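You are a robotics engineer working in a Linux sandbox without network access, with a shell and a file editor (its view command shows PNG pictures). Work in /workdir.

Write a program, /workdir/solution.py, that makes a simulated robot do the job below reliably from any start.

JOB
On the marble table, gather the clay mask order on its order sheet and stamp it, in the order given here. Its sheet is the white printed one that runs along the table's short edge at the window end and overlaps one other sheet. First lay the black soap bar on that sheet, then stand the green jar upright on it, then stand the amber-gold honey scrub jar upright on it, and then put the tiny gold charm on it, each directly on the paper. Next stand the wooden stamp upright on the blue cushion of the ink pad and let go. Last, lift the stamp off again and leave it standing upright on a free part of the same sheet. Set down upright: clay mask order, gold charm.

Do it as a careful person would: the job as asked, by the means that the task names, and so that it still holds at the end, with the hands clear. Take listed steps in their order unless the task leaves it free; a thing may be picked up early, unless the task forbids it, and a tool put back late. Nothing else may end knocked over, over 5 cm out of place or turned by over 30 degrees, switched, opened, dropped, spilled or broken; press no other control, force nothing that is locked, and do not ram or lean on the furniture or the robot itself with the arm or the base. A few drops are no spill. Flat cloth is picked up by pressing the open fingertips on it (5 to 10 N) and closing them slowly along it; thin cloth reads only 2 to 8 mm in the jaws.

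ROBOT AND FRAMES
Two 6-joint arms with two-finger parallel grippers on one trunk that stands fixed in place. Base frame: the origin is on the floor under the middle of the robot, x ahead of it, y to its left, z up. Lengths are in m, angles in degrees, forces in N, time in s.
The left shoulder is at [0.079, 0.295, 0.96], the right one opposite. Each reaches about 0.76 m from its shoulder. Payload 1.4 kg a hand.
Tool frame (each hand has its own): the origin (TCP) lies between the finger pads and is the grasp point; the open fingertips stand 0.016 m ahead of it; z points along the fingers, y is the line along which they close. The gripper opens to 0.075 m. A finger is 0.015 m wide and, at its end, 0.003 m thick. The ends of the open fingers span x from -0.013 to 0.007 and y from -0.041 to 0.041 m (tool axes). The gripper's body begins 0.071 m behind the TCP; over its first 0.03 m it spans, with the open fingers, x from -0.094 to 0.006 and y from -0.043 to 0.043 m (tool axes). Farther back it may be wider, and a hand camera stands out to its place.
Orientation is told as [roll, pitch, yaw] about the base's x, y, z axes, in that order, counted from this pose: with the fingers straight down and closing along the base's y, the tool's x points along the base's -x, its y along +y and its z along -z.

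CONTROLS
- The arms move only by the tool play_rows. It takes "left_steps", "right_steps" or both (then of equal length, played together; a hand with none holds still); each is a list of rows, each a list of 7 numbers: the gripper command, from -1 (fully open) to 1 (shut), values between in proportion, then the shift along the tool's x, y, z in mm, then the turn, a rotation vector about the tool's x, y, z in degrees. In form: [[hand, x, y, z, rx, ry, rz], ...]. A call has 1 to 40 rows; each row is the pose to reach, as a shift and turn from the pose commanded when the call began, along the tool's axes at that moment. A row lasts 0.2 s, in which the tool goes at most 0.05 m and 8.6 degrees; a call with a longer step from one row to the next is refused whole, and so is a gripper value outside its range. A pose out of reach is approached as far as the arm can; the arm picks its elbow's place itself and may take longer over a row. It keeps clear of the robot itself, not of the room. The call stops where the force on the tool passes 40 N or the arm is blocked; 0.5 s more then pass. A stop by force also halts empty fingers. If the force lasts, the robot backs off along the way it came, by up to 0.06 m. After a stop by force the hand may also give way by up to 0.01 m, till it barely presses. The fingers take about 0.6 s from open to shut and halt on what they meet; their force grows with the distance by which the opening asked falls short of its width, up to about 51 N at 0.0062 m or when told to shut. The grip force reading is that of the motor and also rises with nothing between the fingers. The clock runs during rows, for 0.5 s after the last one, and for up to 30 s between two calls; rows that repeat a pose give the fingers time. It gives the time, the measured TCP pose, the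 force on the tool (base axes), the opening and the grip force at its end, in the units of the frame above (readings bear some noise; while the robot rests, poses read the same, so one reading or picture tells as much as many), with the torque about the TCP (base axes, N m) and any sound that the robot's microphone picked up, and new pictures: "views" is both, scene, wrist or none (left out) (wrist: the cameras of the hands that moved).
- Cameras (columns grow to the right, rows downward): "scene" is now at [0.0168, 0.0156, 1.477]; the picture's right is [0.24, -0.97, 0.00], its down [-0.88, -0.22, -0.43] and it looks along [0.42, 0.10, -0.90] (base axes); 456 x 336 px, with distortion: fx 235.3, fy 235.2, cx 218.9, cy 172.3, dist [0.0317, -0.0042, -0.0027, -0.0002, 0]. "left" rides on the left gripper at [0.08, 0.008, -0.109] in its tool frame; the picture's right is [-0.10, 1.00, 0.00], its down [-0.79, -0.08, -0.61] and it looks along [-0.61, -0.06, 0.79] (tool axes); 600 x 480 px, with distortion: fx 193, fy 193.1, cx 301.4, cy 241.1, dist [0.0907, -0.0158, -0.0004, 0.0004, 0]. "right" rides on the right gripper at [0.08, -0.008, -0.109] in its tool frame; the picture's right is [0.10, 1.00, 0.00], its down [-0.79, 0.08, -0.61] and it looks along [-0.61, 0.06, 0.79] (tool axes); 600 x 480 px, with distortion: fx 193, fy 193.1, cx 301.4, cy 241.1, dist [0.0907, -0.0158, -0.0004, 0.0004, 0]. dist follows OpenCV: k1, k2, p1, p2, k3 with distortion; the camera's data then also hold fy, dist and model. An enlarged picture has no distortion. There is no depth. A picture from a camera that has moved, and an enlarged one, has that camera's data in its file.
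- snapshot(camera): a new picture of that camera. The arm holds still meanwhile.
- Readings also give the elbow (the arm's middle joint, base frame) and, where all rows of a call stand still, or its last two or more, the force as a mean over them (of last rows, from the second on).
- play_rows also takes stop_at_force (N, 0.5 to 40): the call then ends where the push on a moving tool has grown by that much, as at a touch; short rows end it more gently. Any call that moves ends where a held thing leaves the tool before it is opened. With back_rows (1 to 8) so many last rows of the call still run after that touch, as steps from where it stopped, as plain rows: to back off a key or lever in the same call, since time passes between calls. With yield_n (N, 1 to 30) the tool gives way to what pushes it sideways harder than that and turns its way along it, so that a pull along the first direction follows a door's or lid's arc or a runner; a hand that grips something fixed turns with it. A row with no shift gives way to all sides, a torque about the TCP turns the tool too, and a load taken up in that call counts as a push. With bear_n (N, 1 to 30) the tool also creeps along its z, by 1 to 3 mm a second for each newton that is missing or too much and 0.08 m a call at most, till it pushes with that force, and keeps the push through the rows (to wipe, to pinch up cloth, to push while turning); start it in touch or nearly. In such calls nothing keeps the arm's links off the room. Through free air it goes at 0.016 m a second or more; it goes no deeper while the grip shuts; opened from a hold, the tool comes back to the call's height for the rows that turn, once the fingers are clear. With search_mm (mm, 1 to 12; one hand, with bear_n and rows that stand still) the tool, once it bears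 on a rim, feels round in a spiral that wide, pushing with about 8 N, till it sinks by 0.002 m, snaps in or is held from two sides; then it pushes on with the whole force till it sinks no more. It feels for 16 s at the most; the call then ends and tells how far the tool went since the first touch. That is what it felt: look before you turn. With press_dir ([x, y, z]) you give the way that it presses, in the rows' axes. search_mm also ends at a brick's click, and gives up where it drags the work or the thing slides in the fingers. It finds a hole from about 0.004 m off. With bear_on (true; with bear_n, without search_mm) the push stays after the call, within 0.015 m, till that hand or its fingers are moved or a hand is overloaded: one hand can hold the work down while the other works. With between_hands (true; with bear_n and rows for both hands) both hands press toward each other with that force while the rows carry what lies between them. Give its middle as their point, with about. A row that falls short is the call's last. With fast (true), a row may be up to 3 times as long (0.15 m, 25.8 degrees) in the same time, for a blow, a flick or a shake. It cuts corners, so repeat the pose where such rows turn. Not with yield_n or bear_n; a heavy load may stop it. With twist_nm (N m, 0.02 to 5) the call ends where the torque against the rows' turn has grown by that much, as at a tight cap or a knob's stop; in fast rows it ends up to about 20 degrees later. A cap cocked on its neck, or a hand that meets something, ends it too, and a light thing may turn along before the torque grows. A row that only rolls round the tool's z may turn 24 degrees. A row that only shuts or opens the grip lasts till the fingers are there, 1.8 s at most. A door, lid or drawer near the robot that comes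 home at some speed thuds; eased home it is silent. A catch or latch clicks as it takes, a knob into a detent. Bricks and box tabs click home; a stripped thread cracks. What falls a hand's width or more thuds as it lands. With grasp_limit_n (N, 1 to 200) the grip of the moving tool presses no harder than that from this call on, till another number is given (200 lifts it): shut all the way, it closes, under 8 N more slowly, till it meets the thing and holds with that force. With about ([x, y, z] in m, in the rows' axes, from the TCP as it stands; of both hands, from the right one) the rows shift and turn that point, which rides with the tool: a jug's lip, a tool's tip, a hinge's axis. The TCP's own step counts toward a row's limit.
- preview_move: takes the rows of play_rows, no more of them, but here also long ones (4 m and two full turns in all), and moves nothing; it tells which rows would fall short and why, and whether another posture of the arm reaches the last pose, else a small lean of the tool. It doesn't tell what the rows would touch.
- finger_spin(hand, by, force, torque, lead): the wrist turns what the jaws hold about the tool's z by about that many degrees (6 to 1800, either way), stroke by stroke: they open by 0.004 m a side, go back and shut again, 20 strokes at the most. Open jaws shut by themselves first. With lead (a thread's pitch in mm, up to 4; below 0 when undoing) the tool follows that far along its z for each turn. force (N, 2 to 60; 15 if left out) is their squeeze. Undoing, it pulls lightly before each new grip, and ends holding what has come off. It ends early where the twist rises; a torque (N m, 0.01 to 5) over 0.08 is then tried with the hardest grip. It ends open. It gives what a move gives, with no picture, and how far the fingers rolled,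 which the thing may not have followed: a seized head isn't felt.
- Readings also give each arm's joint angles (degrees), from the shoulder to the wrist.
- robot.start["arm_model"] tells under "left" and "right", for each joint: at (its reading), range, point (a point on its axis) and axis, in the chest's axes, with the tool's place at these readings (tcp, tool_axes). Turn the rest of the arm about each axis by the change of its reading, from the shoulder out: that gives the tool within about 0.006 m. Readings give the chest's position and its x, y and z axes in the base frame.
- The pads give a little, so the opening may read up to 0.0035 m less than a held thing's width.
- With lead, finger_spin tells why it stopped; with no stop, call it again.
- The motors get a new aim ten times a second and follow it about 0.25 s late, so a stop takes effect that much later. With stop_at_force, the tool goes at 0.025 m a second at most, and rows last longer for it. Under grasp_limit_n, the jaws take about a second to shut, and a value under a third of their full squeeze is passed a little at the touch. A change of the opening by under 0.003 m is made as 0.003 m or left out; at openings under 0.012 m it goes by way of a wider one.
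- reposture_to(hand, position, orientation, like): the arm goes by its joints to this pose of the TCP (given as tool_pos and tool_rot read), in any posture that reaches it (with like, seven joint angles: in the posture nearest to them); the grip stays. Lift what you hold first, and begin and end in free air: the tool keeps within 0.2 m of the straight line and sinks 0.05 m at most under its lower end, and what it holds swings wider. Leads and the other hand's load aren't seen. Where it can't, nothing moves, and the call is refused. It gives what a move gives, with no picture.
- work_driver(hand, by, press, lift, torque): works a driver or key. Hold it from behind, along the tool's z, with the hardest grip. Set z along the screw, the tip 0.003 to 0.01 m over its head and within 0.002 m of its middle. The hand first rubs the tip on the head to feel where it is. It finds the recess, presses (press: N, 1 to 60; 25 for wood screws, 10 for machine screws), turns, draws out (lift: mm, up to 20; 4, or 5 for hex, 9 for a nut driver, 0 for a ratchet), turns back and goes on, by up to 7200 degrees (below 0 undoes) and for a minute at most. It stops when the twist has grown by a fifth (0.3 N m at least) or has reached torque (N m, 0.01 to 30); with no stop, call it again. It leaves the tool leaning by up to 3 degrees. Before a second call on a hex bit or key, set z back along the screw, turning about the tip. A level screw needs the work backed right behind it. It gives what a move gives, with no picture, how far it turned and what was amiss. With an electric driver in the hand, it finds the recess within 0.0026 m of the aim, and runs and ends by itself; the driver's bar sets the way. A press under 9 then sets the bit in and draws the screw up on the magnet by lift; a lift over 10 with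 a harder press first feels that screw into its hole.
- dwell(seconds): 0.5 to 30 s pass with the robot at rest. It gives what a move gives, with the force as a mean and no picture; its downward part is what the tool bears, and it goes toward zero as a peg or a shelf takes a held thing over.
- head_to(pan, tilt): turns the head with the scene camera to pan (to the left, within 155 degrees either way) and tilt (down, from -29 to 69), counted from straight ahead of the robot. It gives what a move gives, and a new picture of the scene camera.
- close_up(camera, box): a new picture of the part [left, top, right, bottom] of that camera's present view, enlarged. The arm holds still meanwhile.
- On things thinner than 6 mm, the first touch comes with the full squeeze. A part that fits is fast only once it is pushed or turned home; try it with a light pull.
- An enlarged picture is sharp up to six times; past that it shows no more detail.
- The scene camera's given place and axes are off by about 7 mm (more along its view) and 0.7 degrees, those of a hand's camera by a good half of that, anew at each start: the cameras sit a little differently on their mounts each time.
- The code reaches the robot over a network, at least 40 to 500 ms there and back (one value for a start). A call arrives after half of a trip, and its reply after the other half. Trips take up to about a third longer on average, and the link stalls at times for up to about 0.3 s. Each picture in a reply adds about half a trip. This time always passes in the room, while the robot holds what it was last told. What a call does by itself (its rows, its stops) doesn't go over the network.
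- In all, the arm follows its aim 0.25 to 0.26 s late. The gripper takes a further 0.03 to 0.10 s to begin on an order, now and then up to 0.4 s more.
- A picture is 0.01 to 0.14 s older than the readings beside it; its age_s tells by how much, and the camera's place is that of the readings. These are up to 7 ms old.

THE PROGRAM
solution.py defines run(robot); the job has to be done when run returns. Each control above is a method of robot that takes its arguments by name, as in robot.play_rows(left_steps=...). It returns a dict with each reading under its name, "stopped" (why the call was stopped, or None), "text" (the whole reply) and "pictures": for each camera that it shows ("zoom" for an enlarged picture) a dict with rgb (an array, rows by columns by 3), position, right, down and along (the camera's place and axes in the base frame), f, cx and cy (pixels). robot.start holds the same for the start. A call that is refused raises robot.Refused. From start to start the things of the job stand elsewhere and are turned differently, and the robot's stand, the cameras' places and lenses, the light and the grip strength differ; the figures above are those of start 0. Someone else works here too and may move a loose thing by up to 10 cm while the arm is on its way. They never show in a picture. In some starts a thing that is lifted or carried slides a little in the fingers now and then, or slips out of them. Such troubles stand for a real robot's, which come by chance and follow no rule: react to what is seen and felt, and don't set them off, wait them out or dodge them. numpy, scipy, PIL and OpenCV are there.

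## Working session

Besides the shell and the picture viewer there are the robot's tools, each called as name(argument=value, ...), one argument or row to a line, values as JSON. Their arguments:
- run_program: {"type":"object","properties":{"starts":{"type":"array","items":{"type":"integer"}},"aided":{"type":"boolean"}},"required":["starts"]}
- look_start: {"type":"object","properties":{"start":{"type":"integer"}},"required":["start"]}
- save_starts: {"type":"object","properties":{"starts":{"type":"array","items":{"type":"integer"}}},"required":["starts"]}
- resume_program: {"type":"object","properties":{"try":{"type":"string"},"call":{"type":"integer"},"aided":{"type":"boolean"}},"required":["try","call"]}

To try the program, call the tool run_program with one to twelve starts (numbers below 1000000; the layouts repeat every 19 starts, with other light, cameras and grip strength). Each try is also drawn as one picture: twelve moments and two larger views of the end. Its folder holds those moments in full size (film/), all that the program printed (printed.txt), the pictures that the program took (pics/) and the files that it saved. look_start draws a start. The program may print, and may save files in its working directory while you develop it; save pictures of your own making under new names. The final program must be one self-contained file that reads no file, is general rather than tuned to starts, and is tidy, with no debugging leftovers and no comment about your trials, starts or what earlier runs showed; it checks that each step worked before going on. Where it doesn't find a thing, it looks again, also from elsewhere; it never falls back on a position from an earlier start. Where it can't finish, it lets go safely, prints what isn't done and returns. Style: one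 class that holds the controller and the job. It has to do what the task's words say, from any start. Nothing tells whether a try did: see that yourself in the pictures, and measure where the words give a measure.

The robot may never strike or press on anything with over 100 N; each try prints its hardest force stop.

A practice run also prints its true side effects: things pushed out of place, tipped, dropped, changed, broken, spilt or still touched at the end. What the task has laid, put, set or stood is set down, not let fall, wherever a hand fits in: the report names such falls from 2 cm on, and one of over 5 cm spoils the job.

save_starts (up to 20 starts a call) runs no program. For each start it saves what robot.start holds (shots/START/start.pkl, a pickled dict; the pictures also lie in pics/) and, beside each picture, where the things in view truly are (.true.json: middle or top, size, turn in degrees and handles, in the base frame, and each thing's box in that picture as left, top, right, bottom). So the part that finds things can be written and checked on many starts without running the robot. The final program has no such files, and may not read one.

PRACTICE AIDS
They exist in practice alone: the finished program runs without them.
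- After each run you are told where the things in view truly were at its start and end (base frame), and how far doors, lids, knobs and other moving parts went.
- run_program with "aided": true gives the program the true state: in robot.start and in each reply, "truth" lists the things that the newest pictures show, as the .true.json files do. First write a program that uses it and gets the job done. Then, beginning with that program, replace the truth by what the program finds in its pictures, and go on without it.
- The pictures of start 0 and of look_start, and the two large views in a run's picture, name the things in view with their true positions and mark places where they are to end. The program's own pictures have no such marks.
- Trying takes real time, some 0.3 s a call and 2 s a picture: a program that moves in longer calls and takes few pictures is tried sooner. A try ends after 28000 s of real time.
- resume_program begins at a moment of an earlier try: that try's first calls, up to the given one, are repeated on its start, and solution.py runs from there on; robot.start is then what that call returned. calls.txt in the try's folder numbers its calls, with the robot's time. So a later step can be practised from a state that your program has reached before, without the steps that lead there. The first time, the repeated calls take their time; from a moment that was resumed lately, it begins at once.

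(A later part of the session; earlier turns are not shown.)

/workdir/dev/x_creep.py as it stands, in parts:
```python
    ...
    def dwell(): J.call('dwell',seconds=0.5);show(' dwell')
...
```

run_program(
  starts=[37,29,28],
  aided=true,
)

```text
start 37: the program ran to its end; ended at 800 s after 408 calls; force stops 0; side effects: soap bar tipped; picture: runs/026_start37/film.png
truly, at the start (base frame, m): soap bar middle [0.528, -0.204, 0.772], turned -104.0 degrees; clay mask order sheet middle [0.663, 0.016, 0.76], its own corners [[0.771, 0.163, 0.76], [0.561, 0.167, 0.76], [0.555, -0.13, 0.76], [0.765, -0.134, 0.76]], 100% lying open; clay mask jar middle [0.51, 0.01, 0.784], turned 180.0 degrees; scrub jar middle [0.51, 0.1, 0.786], turned 180.0 degrees; small gold charm middle [0.546, -0.103, 0.769], turned -133.0 degrees; rubber stamp middle [0.661, 0.315, 0.798], turned 21.0 degrees; ink pad top [0.5, 0.292, 0.774], turned -89.0 degrees; jar lid middle [0.51, 0.1, 0.809], turned 180.0 degrees; ink pad middle [0.536, 0.293, 0.768], turned -89.0 degrees; jar lid middle [0.51, 0.01, 0.805], turned 180.0 degrees
truly, at the end (base frame, m): soap bar middle [0.607, -0.055, 0.772], turned -120.0 degrees; clay mask order sheet middle [0.683, 0.026, 0.76], its own corners [[0.808, 0.158, 0.76], [0.6, 0.188, 0.76], [0.558, -0.106, 0.76], [0.766, -0.136, 0.76]], 100% lying open; clay mask jar middle [0.51, 0.01, 0.784], turned 180.0 degrees; scrub jar middle [0.51, 0.1, 0.786], turned 180.0 degrees; small gold charm middle [0.538, -0.1, 0.769], turned -164.0 degrees; rubber stamp middle [0.661, 0.315, 0.798], turned 21.0 degrees; ink pad top [0.5, 0.292, 0.774], turned -89.0 degrees; jar lid middle [0.51, 0.01, 0.805], turned 180.0 degrees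; jar lid middle [0.51, 0.1, 0.809], turned 180.0 degrees; bath salts order sheet middle [0.823, -0.042, 0.76], its own corners [[0.674, -0.147, 0.76], [0.971, -0.147, 0.76], [0.971, 0.063, 0.76], [0.674, 0.063, 0.76]], 100% lying open; packed mailer middle [0.716, -0.344, 0.782], turned 180.0 degrees; ink pad middle [0.536, 0.293, 0.768], turned -89.0 degrees; placemat middle [0.971, 0.143, 0.762], its own corners [[1.07, 0.359, 0.762], [0.864, 0.245, 0.762], [0.76, 0.034, 0.763], [1.056, 0.05, 0.762]], 100% lying open; cream jar middle [0.81, 0.315, 0.785], turned -165.0 degrees; jar lid middle [0.81, 0.315, 0.807], turned -165.0 degrees; packed mailer middle [0.998, -0.272, 0.803], turned 180.0 degrees
the soap is not where it was
the right arm stopped: stopped in row 3 (right hand): the held thing left the tool; the commanded pose is now the measured one
the right arm stopped: stopped in row 3 (right hand): the held thing left the tool; the commanded pose is now the measured one
the soap is not where it was
(0.02, 0.008) 8/1 4/0 0/0 f6 F3 0/1>1+5s9 | 11/1 9/1 1/2 f8 F3 1/3>0+4s7 | 16/1 14/1 0/0 f4 F4 0/0>0 | 6/1 2/1 0/0 f5 F4 0/1>2s4
(0.014, 0.014) 0/0 1/0 0/0 f3 F2 0/0>0s6 | 8/0 6/1 1/2 f2 F1 1/2>21+6 | 4/1 1/1 0/0 f4 F2 0/0>0+2s3 | 1/1 1/1 0/0 f2 F5 0/0>1s5 | 9/0 7/8 1/1 f4 F2 1/1>0
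(0.02, None) 8/0 3/0 0/0 f8 F2 1/1>0s2 | 9/1 6/1 0/0 f6 F4 1/1>0s7 | 14/2 8/1 1/2 f4 F4 1/2>4s2 | 1/1 1/1 0/0 f3 F4 0/0>0s2 | 5/1 4/1 0/0 f1 F3 0/0>1s4

start 29: the program ran to its end; ended at 757 s after 416 calls; force stops 0; side effects: soap bar tipped; picture: runs/026_start29/film.png
truly, at the start (base frame, m): soap bar middle [0.676, -0.276, 0.772], turned -176.0 degrees; clay mask order sheet middle [0.563, 0.021, 0.76], its own corners [[0.536, 0.201, 0.76], [0.385, 0.055, 0.76], [0.591, -0.159, 0.76], [0.742, -0.013, 0.76]], 100% lying open; clay mask jar middle [0.46, -0.092, 0.784], turned -135.0 degrees; scrub jar middle [0.396, -0.028, 0.786], turned -135.0 degrees; rubber stamp middle [0.46, 0.199, 0.798], turned -129.0 degrees; ink pad top [0.268, 0.114, 0.774], turned -98.0 degrees; ink pad middle [0.304, 0.109, 0.768], turned -98.0 degrees; jar lid middle [0.396, -0.028, 0.809], turned -135.0 degrees; jar lid middle [0.46, -0.092, 0.805], turned -135.0 degrees; jar lid middle [0.456, 0.336, 0.807], turned -120.0 degrees; cream jar middle [0.456, 0.336, 0.785], turned -120.0 degrees
truly, at the end (base frame, m): soap bar middle [0.583, -0.063, 0.772], turned 136.0 degrees; clay mask order sheet middle [0.585, 0.051, 0.76], its own corners [[0.528, 0.223, 0.76], [0.404, 0.054, 0.76], [0.643, -0.122, 0.76], [0.767, 0.048, 0.76]], 100% lying open; clay mask jar middle [0.46, -0.092, 0.784], turned -135.0 degrees; scrub jar middle [0.395, -0.029, 0.786], turned -134.0 degrees; small gold charm middle [0.571, -0.224, 0.769], turned -38.0 degrees; rubber stamp middle [0.46, 0.199, 0.798], turned -129.0 degrees; ink pad top [0.268, 0.114, 0.774], turned -98.0 degrees; jar lid middle [0.46, -0.092, 0.805], turned -135.0 degrees; jar lid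 middle [0.395, -0.029, 0.809], turned -134.0 degrees; bath salts order sheet middle [0.716, 0.091, 0.76], its own corners [[0.683, -0.088, 0.76], [0.895, 0.119, 0.76], [0.748, 0.27, 0.76], [0.536, 0.062, 0.76]], 100% lying open; packed mailer middle [0.855, -0.196, 0.782], turned -135.0 degrees; jar lid middle [0.456, 0.336, 0.807], turned -120.0 degrees; ink pad middle [0.304, 0.109, 0.768], turned -98.0 degrees; cream jar middle [0.456, 0.336, 0.785], turned -120.0 degrees; placemat middle [0.692, 0.329, 0.762], its own corners [[0.608, 0.551, 0.762], [0.544, 0.325, 0.762], [0.62, 0.102, 0.763], [0.817, 0.323, 0.762]], 100% lying open; packed mailer middle [1.004, 0.054, 0.803], turned -135.0 degrees
the right arm stopped: stopped in row 10 (right hand): the held thing left the tool; the commanded pose is now the measured one
(0.02, 0.008) 10/1 7/1 0/0 f2 F4 0/0>1+4s9 | 1/1 0/0 0/0 f5 F4 0/0>0s2 | 30/3 25/3 1/2 f4 F0 3/2>1 | 6/0 4/1 1/2 f3 F3 1/2>1+3s6 | 14/1 23/1 0/0 f4 F3 0/0>0
(0.014, 0.014) 14/1 11/1 0/0 f2 F2 0/0>0 | 17/1 14/2 1/1 f-0 F2 1/1>0 | 4/1 4/4 2/2 f8 F3 2/2>1+10s20 | 2/0 3/0 1/1 f1 F4 1/1>1 | 8/1 5/0 0/0 f4 F3 0/0>0+3s4 | 13/2 10/1 0/0 f4 F2 0/0>1s2
(0.02, None) 5/0 5/0 0/0 f10 F3 0/1>1s9 | 8/1 7/1 0/0 f8 F3 0/0>0s4 | 11/0 7/0 0/0 f3 F4 0/0>0 | 8/0 5/6 1/1 f4 F4 1/1>1s5 | 20/1 19/2 0/1 f1 F4 3/1>6T180 | 12/1 12/1 0/0 f4 F3 0/0>0

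start 28: the program ran to its end; ended at 779 s after 481 calls; force stops 1, the hardest at 40 N; side effects: order was pushed out of place; picture: runs/026_start28/film.png
truly, at the start (base frame, m): soap bar middle [0.656, -0.205, 0.772], turned 170.0 degrees; clay mask order sheet middle [0.563, 0.092, 0.76], its own corners [[0.536, 0.271, 0.76], [0.385, 0.126, 0.76], [0.591, -0.088, 0.76], [0.742, 0.058, 0.76]], 100% lying open; clay mask jar middle [0.46, -0.021, 0.784], turned -135.0 degrees; scrub jar middle [0.396, 0.042, 0.786], turned -135.0 degrees; small gold charm middle [0.555, -0.09, 0.769], turned 61.0 degrees; rubber stamp middle [0.367, 0.306, 0.798], turned 80.0 degrees; ink pad top [0.319, 0.156, 0.774], turned 57.0 degrees; jar lid middle [0.396, 0.042, 0.809], turned -135.0 degrees; ink pad middle [0.289, 0.176, 0.768], turned 57.0 degrees; jar lid middle [0.46, -0.021, 0.805], turned -135.0 degrees; jar lid middle [0.456, 0.407, 0.807], turned -120.0 degrees; cream jar middle [0.456, 0.407, 0.785], turned -120.0 degrees
truly, at the end (base frame, m): soap bar middle [0.586, -0.008, 0.772], turned -136.0 degrees; clay mask order sheet middle [0.613, 0.162, 0.76], its own corners [[0.563, 0.336, 0.76], [0.432, 0.172, 0.76], [0.664, -0.013, 0.76], [0.795, 0.151, 0.76]], 100% lying open; clay mask jar middle [0.46, -0.021, 0.784], turned -135.0 degrees; scrub jar middle [0.396, 0.042, 0.786], turned -135.0 degrees; small gold charm middle [0.555, -0.09, 0.769], turned 61.0 degrees; rubber stamp middle [0.367, 0.306, 0.798], turned 80.0 degrees; ink pad top [0.319, 0.156, 0.774], turned 57.0 degrees; jar lid middle [0.46, -0.021, 0.805], turned -135.0 degrees; jar lid middle [0.396, 0.042, 0.809], turned -135.0 degrees; bath salts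 order sheet middle [0.715, 0.165, 0.76], its own corners [[0.679, -0.014, 0.76], [0.895, 0.19, 0.76], [0.75, 0.343, 0.76], [0.535, 0.139, 0.76]], 100% lying open; packed mailer middle [0.855, -0.125, 0.782], turned -135.0 degrees; ink pad middle [0.289, 0.176, 0.768], turned 57.0 degrees; jar lid middle [0.456, 0.407, 0.807], turned -120.0 degrees; cream jar middle [0.456, 0.407, 0.785], turned -120.0 degrees; placemat middle [0.692, 0.399, 0.762], its own corners [[0.608, 0.622, 0.762], [0.544, 0.395, 0.762], [0.62, 0.173, 0.763], [0.817, 0.394, 0.762]], 100% lying open; packed mailer middle [1.004, 0.125, 0.803], turned -135.0 degrees
the right arm stopped: row 1 steps farther than a row can; nothing moved
the right arm stopped: stopped in row 2 (right hand): the force on the tool passed its limit at 40 N (the readings are from after the stop); the commanded pose is now the measured one
(0.02, 0.008) 11/1 11/1 0/0 f7 F2 0/0>1s2 | 11/0 9/1 1/1 f6 F3 1/1>0s3 | 1/1 1/1 0/0 f11 F5 0/1>0s5 | 0/1 0/1 0/0 f3 F9 0/0>1s8 | 10/1 9/1 0/0 f6 F3 0/0>0s3 | 15/0 13/0 0/0 f2 F4 0/0>0
(0.014, 0.014) 5/1 2/3 0/0 f7 F4 0/0>0s2 | 9/1 5/1 0/0 f13 F2 0/0>8s6 | 1/1 1/1 0/1 f9 F7 0/1>1+10s20 | 1/1 0/0 0/0 f6 F7 0/0>1s20 | 8/1 4/0 0/0 f5 F3 0/0>0 | 10/1 9/1 0/0 f4 F2 0/0>0s2
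(0.02, None) 4/1 3/1 0/0 f9 F1 0/0>0s4 | 1/0 1/0 0/0 f12 F5 1/1>0s9 | 7/1 4/1 0/0 f8 F4 0/0>0 | 7/1 5/1 0/0 f6 F4 0/0>0
```

```bash
cd /workdir; cat > solution.py <<'EOF'
import numpy as np
def run(robot):
    def show(tag,r):
        t=[t for t in r['truth'] if t['name']=='soap bar'][0]
        print(tag,r['right_opening'],r['right_grip_force'],r['right_tool_pos'][2],t['centre'][2],t['tilt'],r.get('stopped') or '',end=' | ')
    show(0,robot.start)
    show('L',robot.play_rows(right_steps=[[1,0,0,0,0,0,0]]*3,grasp_limit_n=1))
    for k in range(5): show(k,robot.dwell(seconds=2))
    for k in range(3): show('r',robot.play_rows(right_steps=[[1,0,0,0,0,0,0]]*8))
    show('L2',robot.play_rows(right_steps=[[1,0,0,0,0,0,0]]*3,grasp_limit_n=2))
    show('L1',robot.play_rows(right_steps=[[1,0,0,0,0,0,0]]*3,grasp_limit_n=1))
EOF
```

```text
(no output)
```

resume_program(
  try="018_start33",
  call=37,
  aided=true,
)

```text
start 33: the program ran to its end; ended at 117 s after 11 calls; force stops 0; side effects: soap bar is still touched; picture: runs/027_start33/film.png
truly, at the start (base frame, m): soap bar middle [0.69, -0.313, 0.772], turned 134.0 degrees; clay mask order sheet middle [0.599, -0.014, 0.76], its own corners [[0.571, 0.165, 0.76], [0.42, 0.02, 0.76], [0.626, -0.194, 0.76], [0.777, -0.048, 0.76]], 100% lying open; clay mask jar middle [0.495, -0.127, 0.784], turned -135.0 degrees; scrub jar middle [0.431, -0.064, 0.786], turned -135.0 degrees; rubber stamp middle [0.416, 0.25, 0.798], turned 125.0 degrees; ink pad top [0.244, 0.153, 0.774], turned -105.0 degrees; ink pad middle [0.279, 0.144, 0.768], turned -105.0 degrees; jar lid middle [0.431, -0.064, 0.809], turned -135.0 degrees; jar lid middle [0.491, 0.301, 0.807], turned -120.0 degrees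; cream jar middle [0.491, 0.301, 0.785], turned -120.0 degrees; jar lid middle [0.495, -0.127, 0.805], turned -135.0 degrees
truly, at the end (base frame, m): soap bar middle [0.566, -0.045, 0.775], turned 146.0 degrees; clay mask order sheet middle [0.599, -0.014, 0.76], its own corners [[0.571, 0.165, 0.76], [0.42, 0.02, 0.76], [0.626, -0.194, 0.76], [0.777, -0.048, 0.76]], 100% lying open; clay mask jar middle [0.495, -0.127, 0.784], turned -135.0 degrees; scrub jar middle [0.431, -0.064, 0.786], turned -135.0 degrees; rubber stamp middle [0.416, 0.25, 0.798], turned 125.0 degrees; ink pad top [0.244, 0.153, 0.774], turned -105.0 degrees; jar lid middle [0.495, -0.127, 0.805], turned -135.0 degrees; jar lid middle [0.431, -0.064, 0.809], turned -135.0 degrees; bath salts order sheet middle [0.75, 0.054, 0.76], its own corners [[0.716, -0.124, 0.76], [0.93, 0.082, 0.76], [0.784, 0.233, 0.76], [0.57, 0.027, 0.76]], 100% lying open; cream jar middle [0.491, 0.301, 0.785], turned -120.0 degrees; jar lid middle [0.491, 0.301, 0.807], turned -120.0 degrees; ink pad middle [0.279, 0.144, 0.768], turned -105.0 degrees; placemat middle [0.727, 0.293, 0.762], its own corners [[0.643, 0.516, 0.762], [0.579, 0.289, 0.762], [0.655, 0.067, 0.763], [0.852, 0.288, 0.762]], 100% lying open; packed mailer middle [0.89, -0.231, 0.782], turned -135.0 degrees
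0 0.0546 22.7 0.7976 0.785 3  | L 0.0549 5.1 0.7932 0.78 3  | 0 0.0549 4.9 0.7933 0.78 3  | 1 0.0549 5.4 0.7932 0.78 3  | 2 0.0549 4.9 0.7917 0.779 3  | 3 0.0549 5.4 0.7892 0.776 3  | 4 0.0549 5.1 0.7893 0.776 3  | r 0.0549 5.1 0.791 0.777 3  | r 0.0549 5.1 0.7907 0.777 3  | r 0.0549 5.3 0.7882 0.775 3  | L2 0.0549 5.3 0.7879 0.775 3  | L1 0.0549 5.2 0.7901 0.776 3  |
```

resume_program(
  try="018_start33",
  call=40,
  aided=true,
)

```text
start 33: the program ran to its end; ended at 115 s after 11 calls; force stops 0; side effects: soap bar is still touched; picture: runs/028_start33/film.png
truly, at the start (base frame, m): soap bar middle [0.69, -0.313, 0.772], turned 134.0 degrees; clay mask order sheet middle [0.599, -0.014, 0.76], its own corners [[0.571, 0.165, 0.76], [0.42, 0.02, 0.76], [0.626, -0.194, 0.76], [0.777, -0.048, 0.76]], 100% lying open; clay mask jar middle [0.495, -0.127, 0.784], turned -135.0 degrees; scrub jar middle [0.431, -0.064, 0.786], turned -135.0 degrees; rubber stamp middle [0.416, 0.25, 0.798], turned 125.0 degrees; ink pad top [0.244, 0.153, 0.774], turned -105.0 degrees; ink pad middle [0.279, 0.144, 0.768], turned -105.0 degrees; jar lid middle [0.431, -0.064, 0.809], turned -135.0 degrees; jar lid middle [0.491, 0.301, 0.807], turned -120.0 degrees; cream jar middle [0.491, 0.301, 0.785], turned -120.0 degrees; jar lid middle [0.495, -0.127, 0.805], turned -135.0 degrees
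truly, at the end (base frame, m): soap bar middle [0.57, -0.043, 0.772], turned 145.0 degrees; clay mask order sheet middle [0.6, -0.014, 0.76], its own corners [[0.57, 0.165, 0.76], [0.421, 0.017, 0.76], [0.631, -0.194, 0.76], [0.78, -0.046, 0.76]], 100% lying open; clay mask jar middle [0.495, -0.127, 0.784], turned -135.0 degrees; scrub jar middle [0.431, -0.064, 0.786], turned -135.0 degrees; rubber stamp middle [0.416, 0.25, 0.798], turned 125.0 degrees; ink pad top [0.244, 0.153, 0.774], turned -105.0 degrees; jar lid middle [0.495, -0.127, 0.805], turned -135.0 degrees; jar lid middle [0.431, -0.064, 0.809], turned -135.0 degrees; bath salts order sheet middle [0.75, 0.054, 0.76], its own corners [[0.716, -0.124, 0.76], [0.93, 0.082, 0.76], [0.784, 0.233, 0.76], [0.57, 0.027, 0.76]], 100% lying open; cream jar middle [0.491, 0.301, 0.785], turned -120.0 degrees; jar lid middle [0.491, 0.301, 0.807], turned -120.0 degrees; ink pad middle [0.279, 0.144, 0.768], turned -105.0 degrees; placemat middle [0.727, 0.293, 0.762], its own corners [[0.643, 0.516, 0.762], [0.579, 0.289, 0.762], [0.655, 0.067, 0.763], [0.852, 0.288, 0.762]], 100% lying open; packed mailer middle [0.89, -0.231, 0.782], turned -135.0 degrees
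0 0.0546 22.7 0.7863 0.774 3  | L 0.0549 4.8 0.7852 0.773 2  | 0 0.0549 5.1 0.7851 0.773 2  | 1 0.0551 4.9 0.7838 0.773 0  | 2 0.0551 5.0 0.7835 0.772 0  | 3 0.0551 5.0 0.7834 0.772 0  | 4 0.0551 5.0 0.7836 0.772 0  | r 0.0551 4.9 0.7837 0.772 0  | r 0.0551 5.6 0.7837 0.772 0  | r 0.0551 5.2 0.7837 0.772 0  | L2 0.0551 5.2 0.7837 0.772 0  | L1 0.0551 4.7 0.7837 0.772 0  |
```

```bash
cd /workdir; ls; ls src dev; wc -l src/*.py; cat src/60_job.py
```

```text
dev
pics
runs
shots
solution.py
src
src_bak1
src_bak2
start0
v
dev:
base.py
brief.sh
build.py
camerr.py
dbg.py
e1.py
e2.py
e3.py
e4.py
e5.py
e6.py
err19.pkl
err4.pkl
err7.pkl
held1.pkl
held2.pkl
kin0.py
lay.py
lib.py
map_008_start1.pkl
map_008_start11.pkl
map_008_start12.pkl
map_008_start15.pkl
map_008_start19.pkl
map_008_start7.pkl
mont.py
ov.py
rec.py
rel.py
slip.py
sub.py
t1.py
t10.py
t11.py
t12.py
t13.py
t14.py
t15.py
t16.py
t17.py
t2.py
t3.py
t4.py
t5.py
t6.py
t7.py
t8.py
t9.py
track.py
x_creep.py
x_search.py
x_soap.py
x_soap2.py

src:
10_head.py
20_shapes.py
30_vision.py
40_find.py
45_hand.py
50_plan.py
60_job.py
   74 src/10_head.py
  102 src/20_shapes.py
  244 src/30_vision.py
  171 src/40_find.py
  116 src/45_hand.py
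  180 src/50_plan.py
  490 src/60_job.py
 1377 total


# ---------------------------------------------------------------- the controller and the job

STEPS = (("soap", "order sheet"), ("green jar", "order sheet"), ("amber jar", "order sheet"),
         ("charm", "order sheet"), ("stamp", "ink pad"), ("stamp", "order sheet"))
INKING = STEPS[4]
THINGS = ("ink pad", *JARS, "soap", "stamp", "charm")
PARKING = {"left": ([0.22, 0.5, 1.0], 0.8), "right": ([0.22, -0.5, 1.0], -0.8)}
ATTEMPTS = 5


class MaskOrder:
    """Drives the two arms through the steps. A setback is raised as RuntimeError, and the step is tried anew."""

    def __init__(self, robot):
        self.robot, self.reading = robot, robot.start
        self.arms = [self.new_arm(side) for side in SHOULDERS]
        self.table, self.mat, self.sheets = None, None, []
        self.things, self.last_seen, self.clutter = {}, {}, []
        self.head_fix = Record(pos=np.zeros(3), rot=np.eye(3))
        self.done = []
        self.random = np.random.default_rng(0)

    # ------------------------------------------------------------ moving

    def call(self, control, **arguments):
        reply = getattr(self.robot, control)(**arguments)
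        self.reading = {**self.reading, **reply}
        return reply

    def new_arm(self, side):
        joints, tool = self.read_joints(side), self.read_tool(side)
        camera = view_of(self.reading["pictures"][side])
        return Record(side=side, command=tool, target=joints, sense=np.zeros(6), bias=np.zeros(6),
                      opening=FULL_OPENING, held=None,
                      errors=np.zeros(15), doubt=np.diag(ERROR_SPREAD ** 2), seen_at=joints,
                      mount=Record(pos=to_local(tool, camera.pos), rot=tool.rot.T @ camera.rot))

    def read_tool(self, side):
        rot = Rotation.from_euler("xyz", self.reading[f"{side}_tool_rot"], degrees=True).as_matrix()
        return Record(pos=np.array(self.reading[f"{side}_tool_pos"]), rot=rot @ FINGERS_DOWN)

    def read_joints(self, side):
        """The six joints, counted as in LINKS and made to agree with the finer reading of the TCP."""
        angles, sign = np.radians(self.reading[f"{side}_joint angles"]), -1 if side == "left" else 1
        joints = (angles[[0, 1, 3, 4, 5, 6]] - [0, 0, 0, 0, np.pi / 2, 0]) * [sign, 1, 1, 1, sign, sign]
        rates = error_rates(side, joints, np.zeros(15))[3:, :6]
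        missing = self.read_tool(side).pos - tool_pose(side, joints).pos
        return joints + rates.T @ np.linalg.solve(rates @ rates.T + 0.002 * np.eye(3), missing)

    def tool(self, arm):
        """Where the tool truly is, as far as is known."""
        return tool_pose(arm.side, self.read_joints(arm.side), arm.errors)

    def play(self, arm, path, **options):
        """Take the joints along a path; each is commanded ahead of it by what its friction holds back."""
        for first in range(0, len(path), 40):
            rows, start = [], arm.command
            for joints in path[first:first + 40]:
                arm.sense = np.clip(arm.sense + (joints - arm.target) / 0.001, -1, 1)
                arm.target = joints
                reach = np.linalg.norm((arm.command.pos - SHOULDERS[arm.side])[:2])
                aim = joints + arm.bias + arm.sense * (FRICTION[0] + (reach - 0.5) * FRICTION[1])
                arm.command = tool_pose(arm.side, aim)
                spin, shift = twist_between(start, arm.command).reshape(2, 3) @ start.rot
                rows.append(np.hstack([1 - 2 * arm.opening / FULL_OPENING, 1000 * shift, np.degrees(spin)]).tolist())
            try:
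                trouble = self.call("play_rows", **{f"{arm.side}_steps": rows}, **options)["stopped"]
            except self.robot.Refused as refusal:
                trouble = refusal
            if trouble:
                arm.command, arm.target = self.read_tool(arm.side), self.read_joints(arm.side)
                arm.sense, arm.bias = np.zeros((2, 6))
                raise RuntimeError(f"the {arm.side} arm stopped: {trouble}")

    def follow(self, arm, waypoints, step=0.024, **options):
        """Go through joint waypoints at so many metres a row, easing in and out."""
        waypoints = np.vstack([arm.target, waypoints])
        fine = np.vstack([np.linspace(a, b, 8, endpoint=False) for a, b in zip(waypoints, waypoints[1:])] + [waypoints[-1]])
        poses = tool_pose(arm.side, fine)
        spins = Rotation.from_matrix(poses.rot[1:] @ poses.rot[:-1].transpose(0, 2, 1)).magnitude()
        rows = np.cumsum(np.append(0, np.maximum(np.linalg.norm(np.diff(poses.pos, axis=0), axis=1) / step, spins / 0.085)))
        count = int(rows[-1]) + 3
        paces = np.minimum(np.minimum(np.arange(count) + 1, count - np.arange(count)) / 2.5, 1.0)
        marks = np.cumsum(paces) / paces.sum() * rows[-1]
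        self.play(arm, np.transpose([np.interp(marks, rows, column) for column in fine.T]), **options)

    def line_to(self, arm, pos, rot, step=0.012, **options):
        """Go straight to a pose."""
        start = tool_pose(arm.side, arm.target, arm.errors)
        shares = np.linspace(0, 1, 7)[1:, None]
        self.follow(arm, joints_for(arm.side, start.pos + shares * (pos - start.pos),
                                    turn(shares * turn_between(start.rot, rot)) @ start.rot, arm.errors), step, **options)

    def descend(self, arm, pos, rot, heights):
        """Sink toward a pose by stages in free air, making up at each for what the arm lagged at the last."""
        for height in heights:
            joints = self.read_joints(arm.side)
            arm.bias, arm.target = np.clip(arm.bias + arm.target - joints, -0.03, 0.03), joints
            self.line_to(arm, pos + height * UP, rot, 0.008)

    def touch_down(self, arm, pos, rot):
        """Sink to a pose and on, till what lies below holds the hand back; press so that it doesn't skid forward."""
        self.descend(arm, pos, rot, [0.016, 0.008])
        downward = -UP - 0.9 * rot[:, 2] * [1, 1, 0]
        self.line_to(arm, pos, rot, 0.004)
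        for depth in (0.007, 0.012, 0.018):
            self.line_to(arm, pos + depth * downward, rot, 0.004)
            self.note("touch", arm, pos, depth)
            if self.tool(arm).pos[2] > pos[2] - depth + 0.004:
                return

    def travel(self, arm, pos, rot, balls):
        """Rise no higher than it takes to pass everything even with a sagging arm, and cross to above a pose."""
        start, obstacles = tool_pose(arm.side, arm.target, arm.errors), self.obstacles(self.things)
        ends = [(start.pos, start.rot), (pos, rot)]
        for level in np.arange(0.025, 0.2, 0.008):
            raised = [p + max(level - height_of(placed(balls, p, r)), 0) * UP for p, r in ends]
            path = np.linspace(*[joints_for(arm.side, p, r, arm.errors) for p, (_, r) in zip(raised, ends)], 30)
            swept = tool_pose(arm.side, path, arm.errors)
            swept = placed(balls, swept.pos - 0.008 * UP, swept.rot)
            if min(clearance(swept, obstacles).min(), height_of(swept).min()) > 0.012:
                break
        if raised[0][2] > start.pos[2] + 0.001:
            self.line_to(arm, raised[0], start.rot)
            if self.tool(arm).pos[2] < raised[0][2] - 0.006:
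                self.descend(arm, raised[0], start.rot, [0.0])
        self.follow(arm, path[-1:], 0.016 if arm.held else 0.024)

    def set_opening(self, arm, opening, **options):
        arm.opening = opening
        self.play(arm, [arm.target] * 3, **options)
        return self.reading[f"{arm.side}_opening"]

    def park(self, arm):
        pos, heading = PARKING[arm.side]
        joints = joints_for(arm.side, np.array(pos), leaning(heading, 0.0))
        if np.abs(joints - arm.target).max() > 0.02:
            self.follow(arm, [joints])

    # ------------------------------------------------------------ seeing

    def flat_things(self):
        return [self.table] + self.sheets + ([self.mat] if self.mat else [])

    def picture(self, camera, box=None):
        if box is None:
            return view_of(self.call("snapshot", camera=camera)["pictures"][camera])
        return view_of(self.call("close_up", camera=camera, box=box)["pictures"]["zoom"])

    def close_ups(self, camera, view, spots, radius):
        """Enlarged pictures that reach so far to the sides of some spots."""
        size, views = np.array(view.blind.shape[::-1]), []
        for spot in spots:
            half = np.minimum(radius * view.focal[0] / np.linalg.norm(spot - view.pos) / size[0], 0.5) * size
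            middle = np.clip(project(view, spot), half, size - half)
            views.append(self.picture(camera, np.round(np.append(middle - half, middle + half)).astype(int).tolist()))
        return views

    def head_top_view(self, whole):
        """The near end of the table as the head sees it, enlarged and stitched."""
        views = [whole] + self.close_ups("scene", whole, to_world(self.table, grid([0.3], [0.0], [0.0])), 0.55)
        views += self.close_ups("scene", whole, to_world(self.table, grid([0.13], [-0.28, 0.0, 0.28], [0.0])), 0.24)
        top = top_view([carried(self.head_fix, view) for view in views], 0.00125)
        read_colours(top)
        return top

    def find_workplace(self):
        """Find the table and the sheets, and correct the head camera's tilt and height by their known sizes."""
        for pan, tilt in ((0, 52), (20, 48), (-20, 48), (0, 40), (50, 50), (-50, 50)):
            whole = view_of(self.call("head_to", pan=pan, tilt=tilt)["pictures"]["scene"])
            rough = top_view([whole], 0.003)
            read_colours(rough)
            self.table = find_table(rough)
            top = self.head_top_view(whole)
            self.table = find_table(top)
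            self.sheets = find_sheets(top, self.table)
            if not self.sheets:
                continue
            nominal = Record(pos=top.pos, rot=top.rot)
            freedoms = [freedom(top, np.array([0.012, 0.012, 0, 0, 0, 0.012]))]
            freedoms += [freedom(thing, SLIDING) for thing in self.flat_things()]
            fit = fit_edges(top, self.flat_things(), freedoms, (24, 16, 12, 8, 6, 4, 3, 3))
            if min(fit.support.values()) > 0.35:
                self.head_fix = motion_between(nominal, top)
                self.mat = find_mat(top, self.table)
                return top
        raise RuntimeError("the table with the order sheet is not to be seen")

    def map_things(self, top):
        """Find the things and whatever else is in the way."""
        self.last_seen.update(self.things)
        self.things = {}
        for name in THINGS:
            thing = find_thing(name, top, self.table, list(self.things.values()), self.last_seen.get(name))
            if thing is not None:
                self.things[name] = thing
        things = list(self.things.values())
        fit = fit_edges(top, self.flat_things() + things, [freedom(thing, SLIDING) for thing in self.sheets + things])
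        if fit.support["order sheet"] < 0.35:
            self.sheets = find_sheets(top, self.table) or self.sheets
            fit_edges(top, self.flat_things() + things, [freedom(sheet, SLIDING) for sheet in self.sheets])
        self.clutter = find_clutter(top, self.table, [TRUNK] + things + self.flat_things()[3:])
        self.note("map", None, fit, None)

    def look(self, arm, view=None):
        """Learn where a hand truly is by matching the map to its camera's picture."""
        view = view or self.picture(arm.side)
        joints = self.read_joints(arm.side)
        drift = np.diag(ERROR_DRIFT ** 2) * min(np.abs(joints - arm.seen_at).sum() + 0.1, 1.5)
        arm.seen_at, tool = joints, self.tool(arm)
        view.pos, view.rot = to_world(tool, arm.mount.pos), tool.rot @ arm.mount.rot
        mask_hand(view, tool, self.reading[f"{arm.side}_opening"])
        if arm.held:
            view.blind |= silhouette(view, [carried(tool, arm.held)], 8)
        rates = error_rates(arm.side, joints, arm.errors)
        fit = self.match(view, tool, rates, arm.doubt + drift)
        if fit.share < 0.72:
            wider = self.match(view, tool, rates, arm.doubt + np.diag((4 * ERROR_DRIFT) ** 2))
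            fit = wider if wider.share > fit.share + 0.03 else fit
        if fit.matched:
            arm.errors, arm.doubt = arm.errors + fit.correction, fit.doubt
        return fit

    def match(self, view, tool, rates, doubt):
        """Fit a hand camera to the map, and tell what that says about the arm's errors and their covariance."""
        root = np.linalg.cholesky(rates @ doubt @ rates.T)
        camera, things = Record(**vars(view)), [Record(**vars(thing)) for thing in self.things.values()]
        scene, free = self.flat_things() + things, freedom(camera, root, tool.pos)
        search_edges(camera, scene, [free], [b for b in (14, 10, 7, 5, 3.5, 2.5) if b < 3 + 250 * np.linalg.norm(root[:3])])
        fit = fit_edges(camera, scene, [free] + [freedom(thing, SLIDING / 6) for thing in things])
        gain = doubt @ rates.T @ np.linalg.inv(root.T)
        fit.correction, fit.doubt = gain @ free.amount, doubt - gain @ (np.eye(6) - fit.covariance[:6, :6]) @ gain.T
        fit.view, fit.things, fit.matched = camera, {thing.name: thing for thing in things}, fit.share > 0.55
        fit.twist = root @ free.amount
        return fit

    def check_view(self, arm, name, lenient):
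        """Look whether everything, and one thing above all, is still where the map has it; refine that one."""
        fit = self.look(arm)
        self.note("look", arm, fit, name)
        for other in [name] + ([] if lenient else list(self.things)):
            points = 4 if other == name and name in self.things else 40
            if fit.points[other] >= points and fit.support[other] < (0.55 if other == name and not lenient else 0.3):
                raise RuntimeError(f"the {other} is not where it was")
        if not fit.matched and not lenient:
            raise RuntimeError(f"the {arm.side} hand's view doesn't agree with the map")
        if name in self.things:
            self.things[name] = fit.things[name]

    def calibrate(self, arm):
        """Look at the sheet from several places, to learn the camera's mount and the arm's errors."""
        ahead = self.sheets[0].pos - SHOULDERS[arm.side]
        lightness, shift, matches = 0.0, None, 0
        for attempt in range(9):
            bearing = np.arctan2(ahead[1], ahead[0])
            aside, reach, heading, tilt = ((0.0, 0.42, 0.0, 0.1), (0.2, 0.5, -0.5, 0.4), (-0.2, 0.48, 0.5, 0.3))[attempt % 3]
            pos = SHOULDERS[arm.side] + turn_about(2, bearing + aside) @ [reach, 0, 0.01 * attempt - 0.03]
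            self.follow(arm, [joints_for(arm.side, pos, leaning(bearing + heading, tilt))])
            view = self.picture(arm.side)
            if shift is None:
                lightness = np.maximum(lightness, view.rgb.mean(-1))
                shift = fingertip_shift(lightness, Record(**{**vars(view), **vars(arm.mount)}))
                if shift is None:
                    continue
                arm.mount.pos = arm.mount.pos - shift
            matches += self.look(arm, view).matched
            if matches == 3:
                return self.park(arm)
        raise RuntimeError(f"the {arm.side} hand's camera doesn't recognise the table")

    def inspect(self, spot):
        """A top view round a spot by the nearer hand's camera, and that camera's own view; or None."""
        arm = min(self.arms, key=lambda arm: np.linalg.norm(spot - SHOULDERS[arm.side]))
        ahead = (spot - SHOULDERS[arm.side])[:2]
        pos = on_table(SHOULDERS[arm.side][:2] + unit(ahead) * np.clip(np.linalg.norm(ahead), 0.25, 0.48), 0.17)
        for other in self.arms:
            if other is not arm:
                self.park(other)
        self.follow(arm, [joints_for(arm.side, pos, leaning(np.arctan2(ahead[1], ahead[0]), 0.15), arm.errors)])
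        fit = self.look(arm)
        top = top_view([fit.view], 0.00125)
        cells = pixel_on_table(top, np.dstack(np.meshgrid(*[np.arange(n) for n in top.blind.shape[::-1]])))
        top.blind |= np.linalg.norm((cells - top.pos)[..., :2], axis=-1) > 0.35
        covered = silhouette(top, self.flat_things()[1:] + list(self.things.values()), 4)
        bare = (table_margin(self.table, cells) > 0) & (covered == 0)
        if not fit.matched or (bare & (top.blind == 0)).sum() < 2000:
            return None
        read_colours(top, bare)
        return top, fit.view

    def search(self, name):
        """Look for a thing with the hand cameras: where it was or seems to be, then all over the table's end."""
        clues = [thing for thing in (self.last_seen.get(name), self.things.pop(name, None)) if thing]
        sweep = to_world(self.table, grid([0.1, 0.28], [-0.4, -0.2, 0.0, 0.2, 0.4], [0.0]))
        for top, view in filter(None, map(self.inspect, [clue.pos for clue in clues] + list(sweep))):
            others = list(self.things.values())
            thing = find_thing(name, top, self.table, others, self.last_seen.get(name))
            self.note("search", None, top, thing)
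            if thing and fit_edges(view, others + [thing], [freedom(thing, SLIDING)]).support[name] > 0.5:
                self.things[name] = thing
                break
        for arm in self.arms:
            self.park(arm)

    def survey(self):
        """Map the table anew from the head, and check with the hands on what is missing or seems to have moved."""
        expected = dict(self.things)
        self.map_things(self.head_top_view(self.picture("scene")))
        for name in THINGS:
            found, before = self.things.get(name), expected.get(name)
            if name != "cream jar" and (not found or before and np.linalg.norm(found.pos - before.pos) > 0.02):
                self.search(name)

    # ------------------------------------------------------------ the job

    def obstacles(self, things):
        return [TRUNK] + self.clutter + list(things.values())

    def surface(self, name):
        """A surface to set things on, and the flat things that cover parts of it."""
        return (self.sheets[0], self.flat_things()[2:]) if name == "order sheet" else (self.things[name], [])

    def plan(self, steps):
        """The way to do the first of some steps that leaves most room for the others."""
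        things, names, choices = dict(self.things), [], []
        for name, onto in steps:
            found = []
            if name in things and (onto in self.things or onto == "order sheet"):
                thing = things.pop(name)
                for arm in self.arms:
                    grips = grips_on(thing, arm, self.obstacles(things), self.random)
                    if len(grips.cost):
                        found.append(transfers(thing, arm, grips, *self.surface(onto), self.obstacles(things), self.random))
            if any(len(ways.cost) for ways in found):
                ways = Record(**{key: np.concatenate([vars(ways)[key] for ways in found]) for key in vars(found[0])})
                names.append(name)
                choices.append(subset(ways, ways.cost < ways.cost.min() + 15))
                if onto == "ink pad":
                    things[name] = set_down_as(name, subset(ways, ways.cost.argmin()))
            elif not names:
                return None
        return best_first_way(names, choices)

    def approach(self, arm, name, way, lenient):
        """Bring the open fingers round a thing, looking on the way whether it is still where it was."""
        grip, thing = GRIPS[name], self.things[name]
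        offset, rot = way.grip_pos - thing.pos, way.grip_rot
        arm.opening, hand = grip.opening, hand_balls(grip.opening)
        self.travel(arm, way.grip_pos + (TRAVEL_HEIGHT - height_of(placed(hand, way.grip_pos, rot))) * UP, rot, hand)
        self.check_view(arm, name, lenient)
        top = max(to_world(thing, part.corners)[:, 2].max() for part in thing.solids) - TABLE_Z
        hover = top + 0.015 - height_of(placed(hand[hand[:, 3] == 0], way.grip_pos, rot))
        for slack in (1.0, 1.0, 1.3, 1.6):
            self.descend(arm, self.things[name].pos + offset, rot, [hover])
            self.check_view(arm, name, lenient)
            if grip.floor:
                self.descend(arm, self.things[name].pos + offset, rot, [0.009, 0.001])
            else:
                self.touch_down(arm, self.things[name].pos + offset, rot)
            self.check_view(arm, name, True)
            self.note("at", arm, self.things[name].pos + offset, name)
            if np.linalg.norm(self.tool(arm).pos - self.things[name].pos - offset) < slack * grip.tolerance:
                return
        raise RuntimeError(f"the fingers don't get round the {name}")

    def grasp(self, arm, name, way):
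        grip = GRIPS[name]
        width = self.set_opening(arm, 0.0, grasp_limit_n=grip.force)
        self.note("grip", arm, way.grip_pos, name)
        if not grip.width - 0.006 < width < grip.width + 0.012:
            raise RuntimeError(f"the fingers shut to {1000 * width:.0f} mm on the {name}")
        arm.taken_at, self.last_seen[name] = self.tool(arm), self.things.pop(name)
        arm.held = Record(**vars(self.last_seen[name]))
        arm.held.pos, arm.held.rot = to_local(arm.taken_at, arm.held.pos), way.rot.T @ turn_about(2, way.yaw)

    def carry(self, arm, pos, rot):
        """Bring the held thing to above a pose of the tool."""
        load = placed(balls_of(arm.held), arm.held.pos, arm.held.rot)
        self.travel(arm, pos, rot, np.vstack([hand_balls(GRIPS[arm.held.name].width), load]))

    def set_down(self, arm, pos, rot):
        """Lower the held thing till it stands, stop pressing and let go."""
        name = arm.held.name
        self.touch_down(arm, pos, rot)
        self.note("down", arm, pos, name)
        thing = carried(self.tool(arm), arm.held)
        thing.pos[2], thing.rot = (pos + rot @ arm.held.pos)[2], turn_about(2, yaw_of(thing.rot))
        self.things[name], arm.held = thing, None
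        arm.target = self.read_joints(arm.side)
        width = self.set_opening(arm, 0.0)
        for opening in (width + 0.003, width + 0.008, GRIPS[name].opening):
            self.set_opening(arm, min(opening, FULL_OPENING))
        self.note("open", arm, pos, name)

    def put(self, arm, onto, way, lenient):
        """Carry the held thing to its place, look whether that is still free, and set it down."""
        place = to_local(self.surface(onto)[0], way.place)
        self.carry(arm, way.pos, way.rot)
        self.check_view(arm, onto, lenient)
        self.set_down(arm, to_world(self.surface(onto)[0], place) - way.rot @ arm.held.pos, way.rot)

    def withdraw(self, arm):
        """Put back what the hand still holds, rise straight up out of the things, and park."""
        if arm.opening == 0:
            width = self.call("dwell", seconds=1.0)[f"{arm.side}_opening"]
            if arm.held and width > GRIPS[arm.held.name].width / 3:
                self.carry(arm, arm.taken_at.pos, arm.taken_at.rot)
                self.look(arm)
                self.set_down(arm, arm.taken_at.pos, arm.taken_at.rot)
            else:
                arm.held = None
                self.set_opening(arm, min(width + 0.025, FULL_OPENING))
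        tool = self.tool(arm)
        rise = TRAVEL_HEIGHT - height_of(placed(hand_balls(arm.opening), tool.pos, tool.rot))
        if rise > 0.005:
            self.line_to(arm, tool.pos + rise * UP, tool.rot)
        self.park(arm)

    def clear_hands(self, tries=3):
        try:
            for arm in self.arms:
                self.withdraw(arm)
        except RuntimeError as setback:
            print(f"Setback: {setback}.")
            if tries == 1:
                raise
            self.clear_hands(tries - 1)

    def stands_on(self, name, onto):
        if name not in self.things or (onto != "order sheet" and onto not in self.things):
            return False
        thing = self.things[name]
        return room_on(*self.surface(onto), to_world(thing, balls_of(thing)[:, :3])) > -0.004

    def steps_left(self):
        return [step for step in STEPS if step not in self.done]

    def try_step(self, lenient):
        """Do the next step; tells whether it went through."""
        name, onto = self.steps_left()[0]
        try:
            way = self.plan(self.steps_left())
            if way is None:
                raise RuntimeError(f"there is no way to bring the {name} to the {onto}")
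            arm = next(arm for arm in self.arms if arm.side == way.side)
            self.note("plan", arm, way, name)
            self.approach(arm, name, way, lenient)
            self.grasp(arm, name, way)
            self.put(arm, onto, way, lenient)
        except RuntimeError as setback:
            print(f"Setback: {setback}.")
            self.note("text", None, setback, None)
            return False
        return True

    def note(self, *what):
        pass

    def work(self):
        """Take the steps in order. One counts as done once it is seen to be, and while it stays so."""
        self.clear_hands()
        self.map_things(self.find_workplace())
        for arm in self.arms:
            self.calibrate(arm)
        if len(self.things) < len(THINGS):
            self.survey()
        tried = []
        while self.steps_left() and tried.count(self.steps_left()[0]) < ATTEMPTS:
            step = self.steps_left()[0]
            went_through = self.try_step(lenient=tried.count(step) > 1)
            tried.append(step)
            self.clear_hands()
            self.survey()
            self.done = [other for other in self.done if other == INKING or self.stands_on(*other)]
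            if went_through and self.stands_on(*step):
                self.done.append(step)

    def run(self):
        try:
            self.work()
        except RuntimeError as failure:
            print(f"Giving up: {failure}.")
        for name, onto in self.steps_left():
            print(f"Not done: the {name} onto the {onto}.")


def run(robot):
    MaskOrder(robot).run()
```

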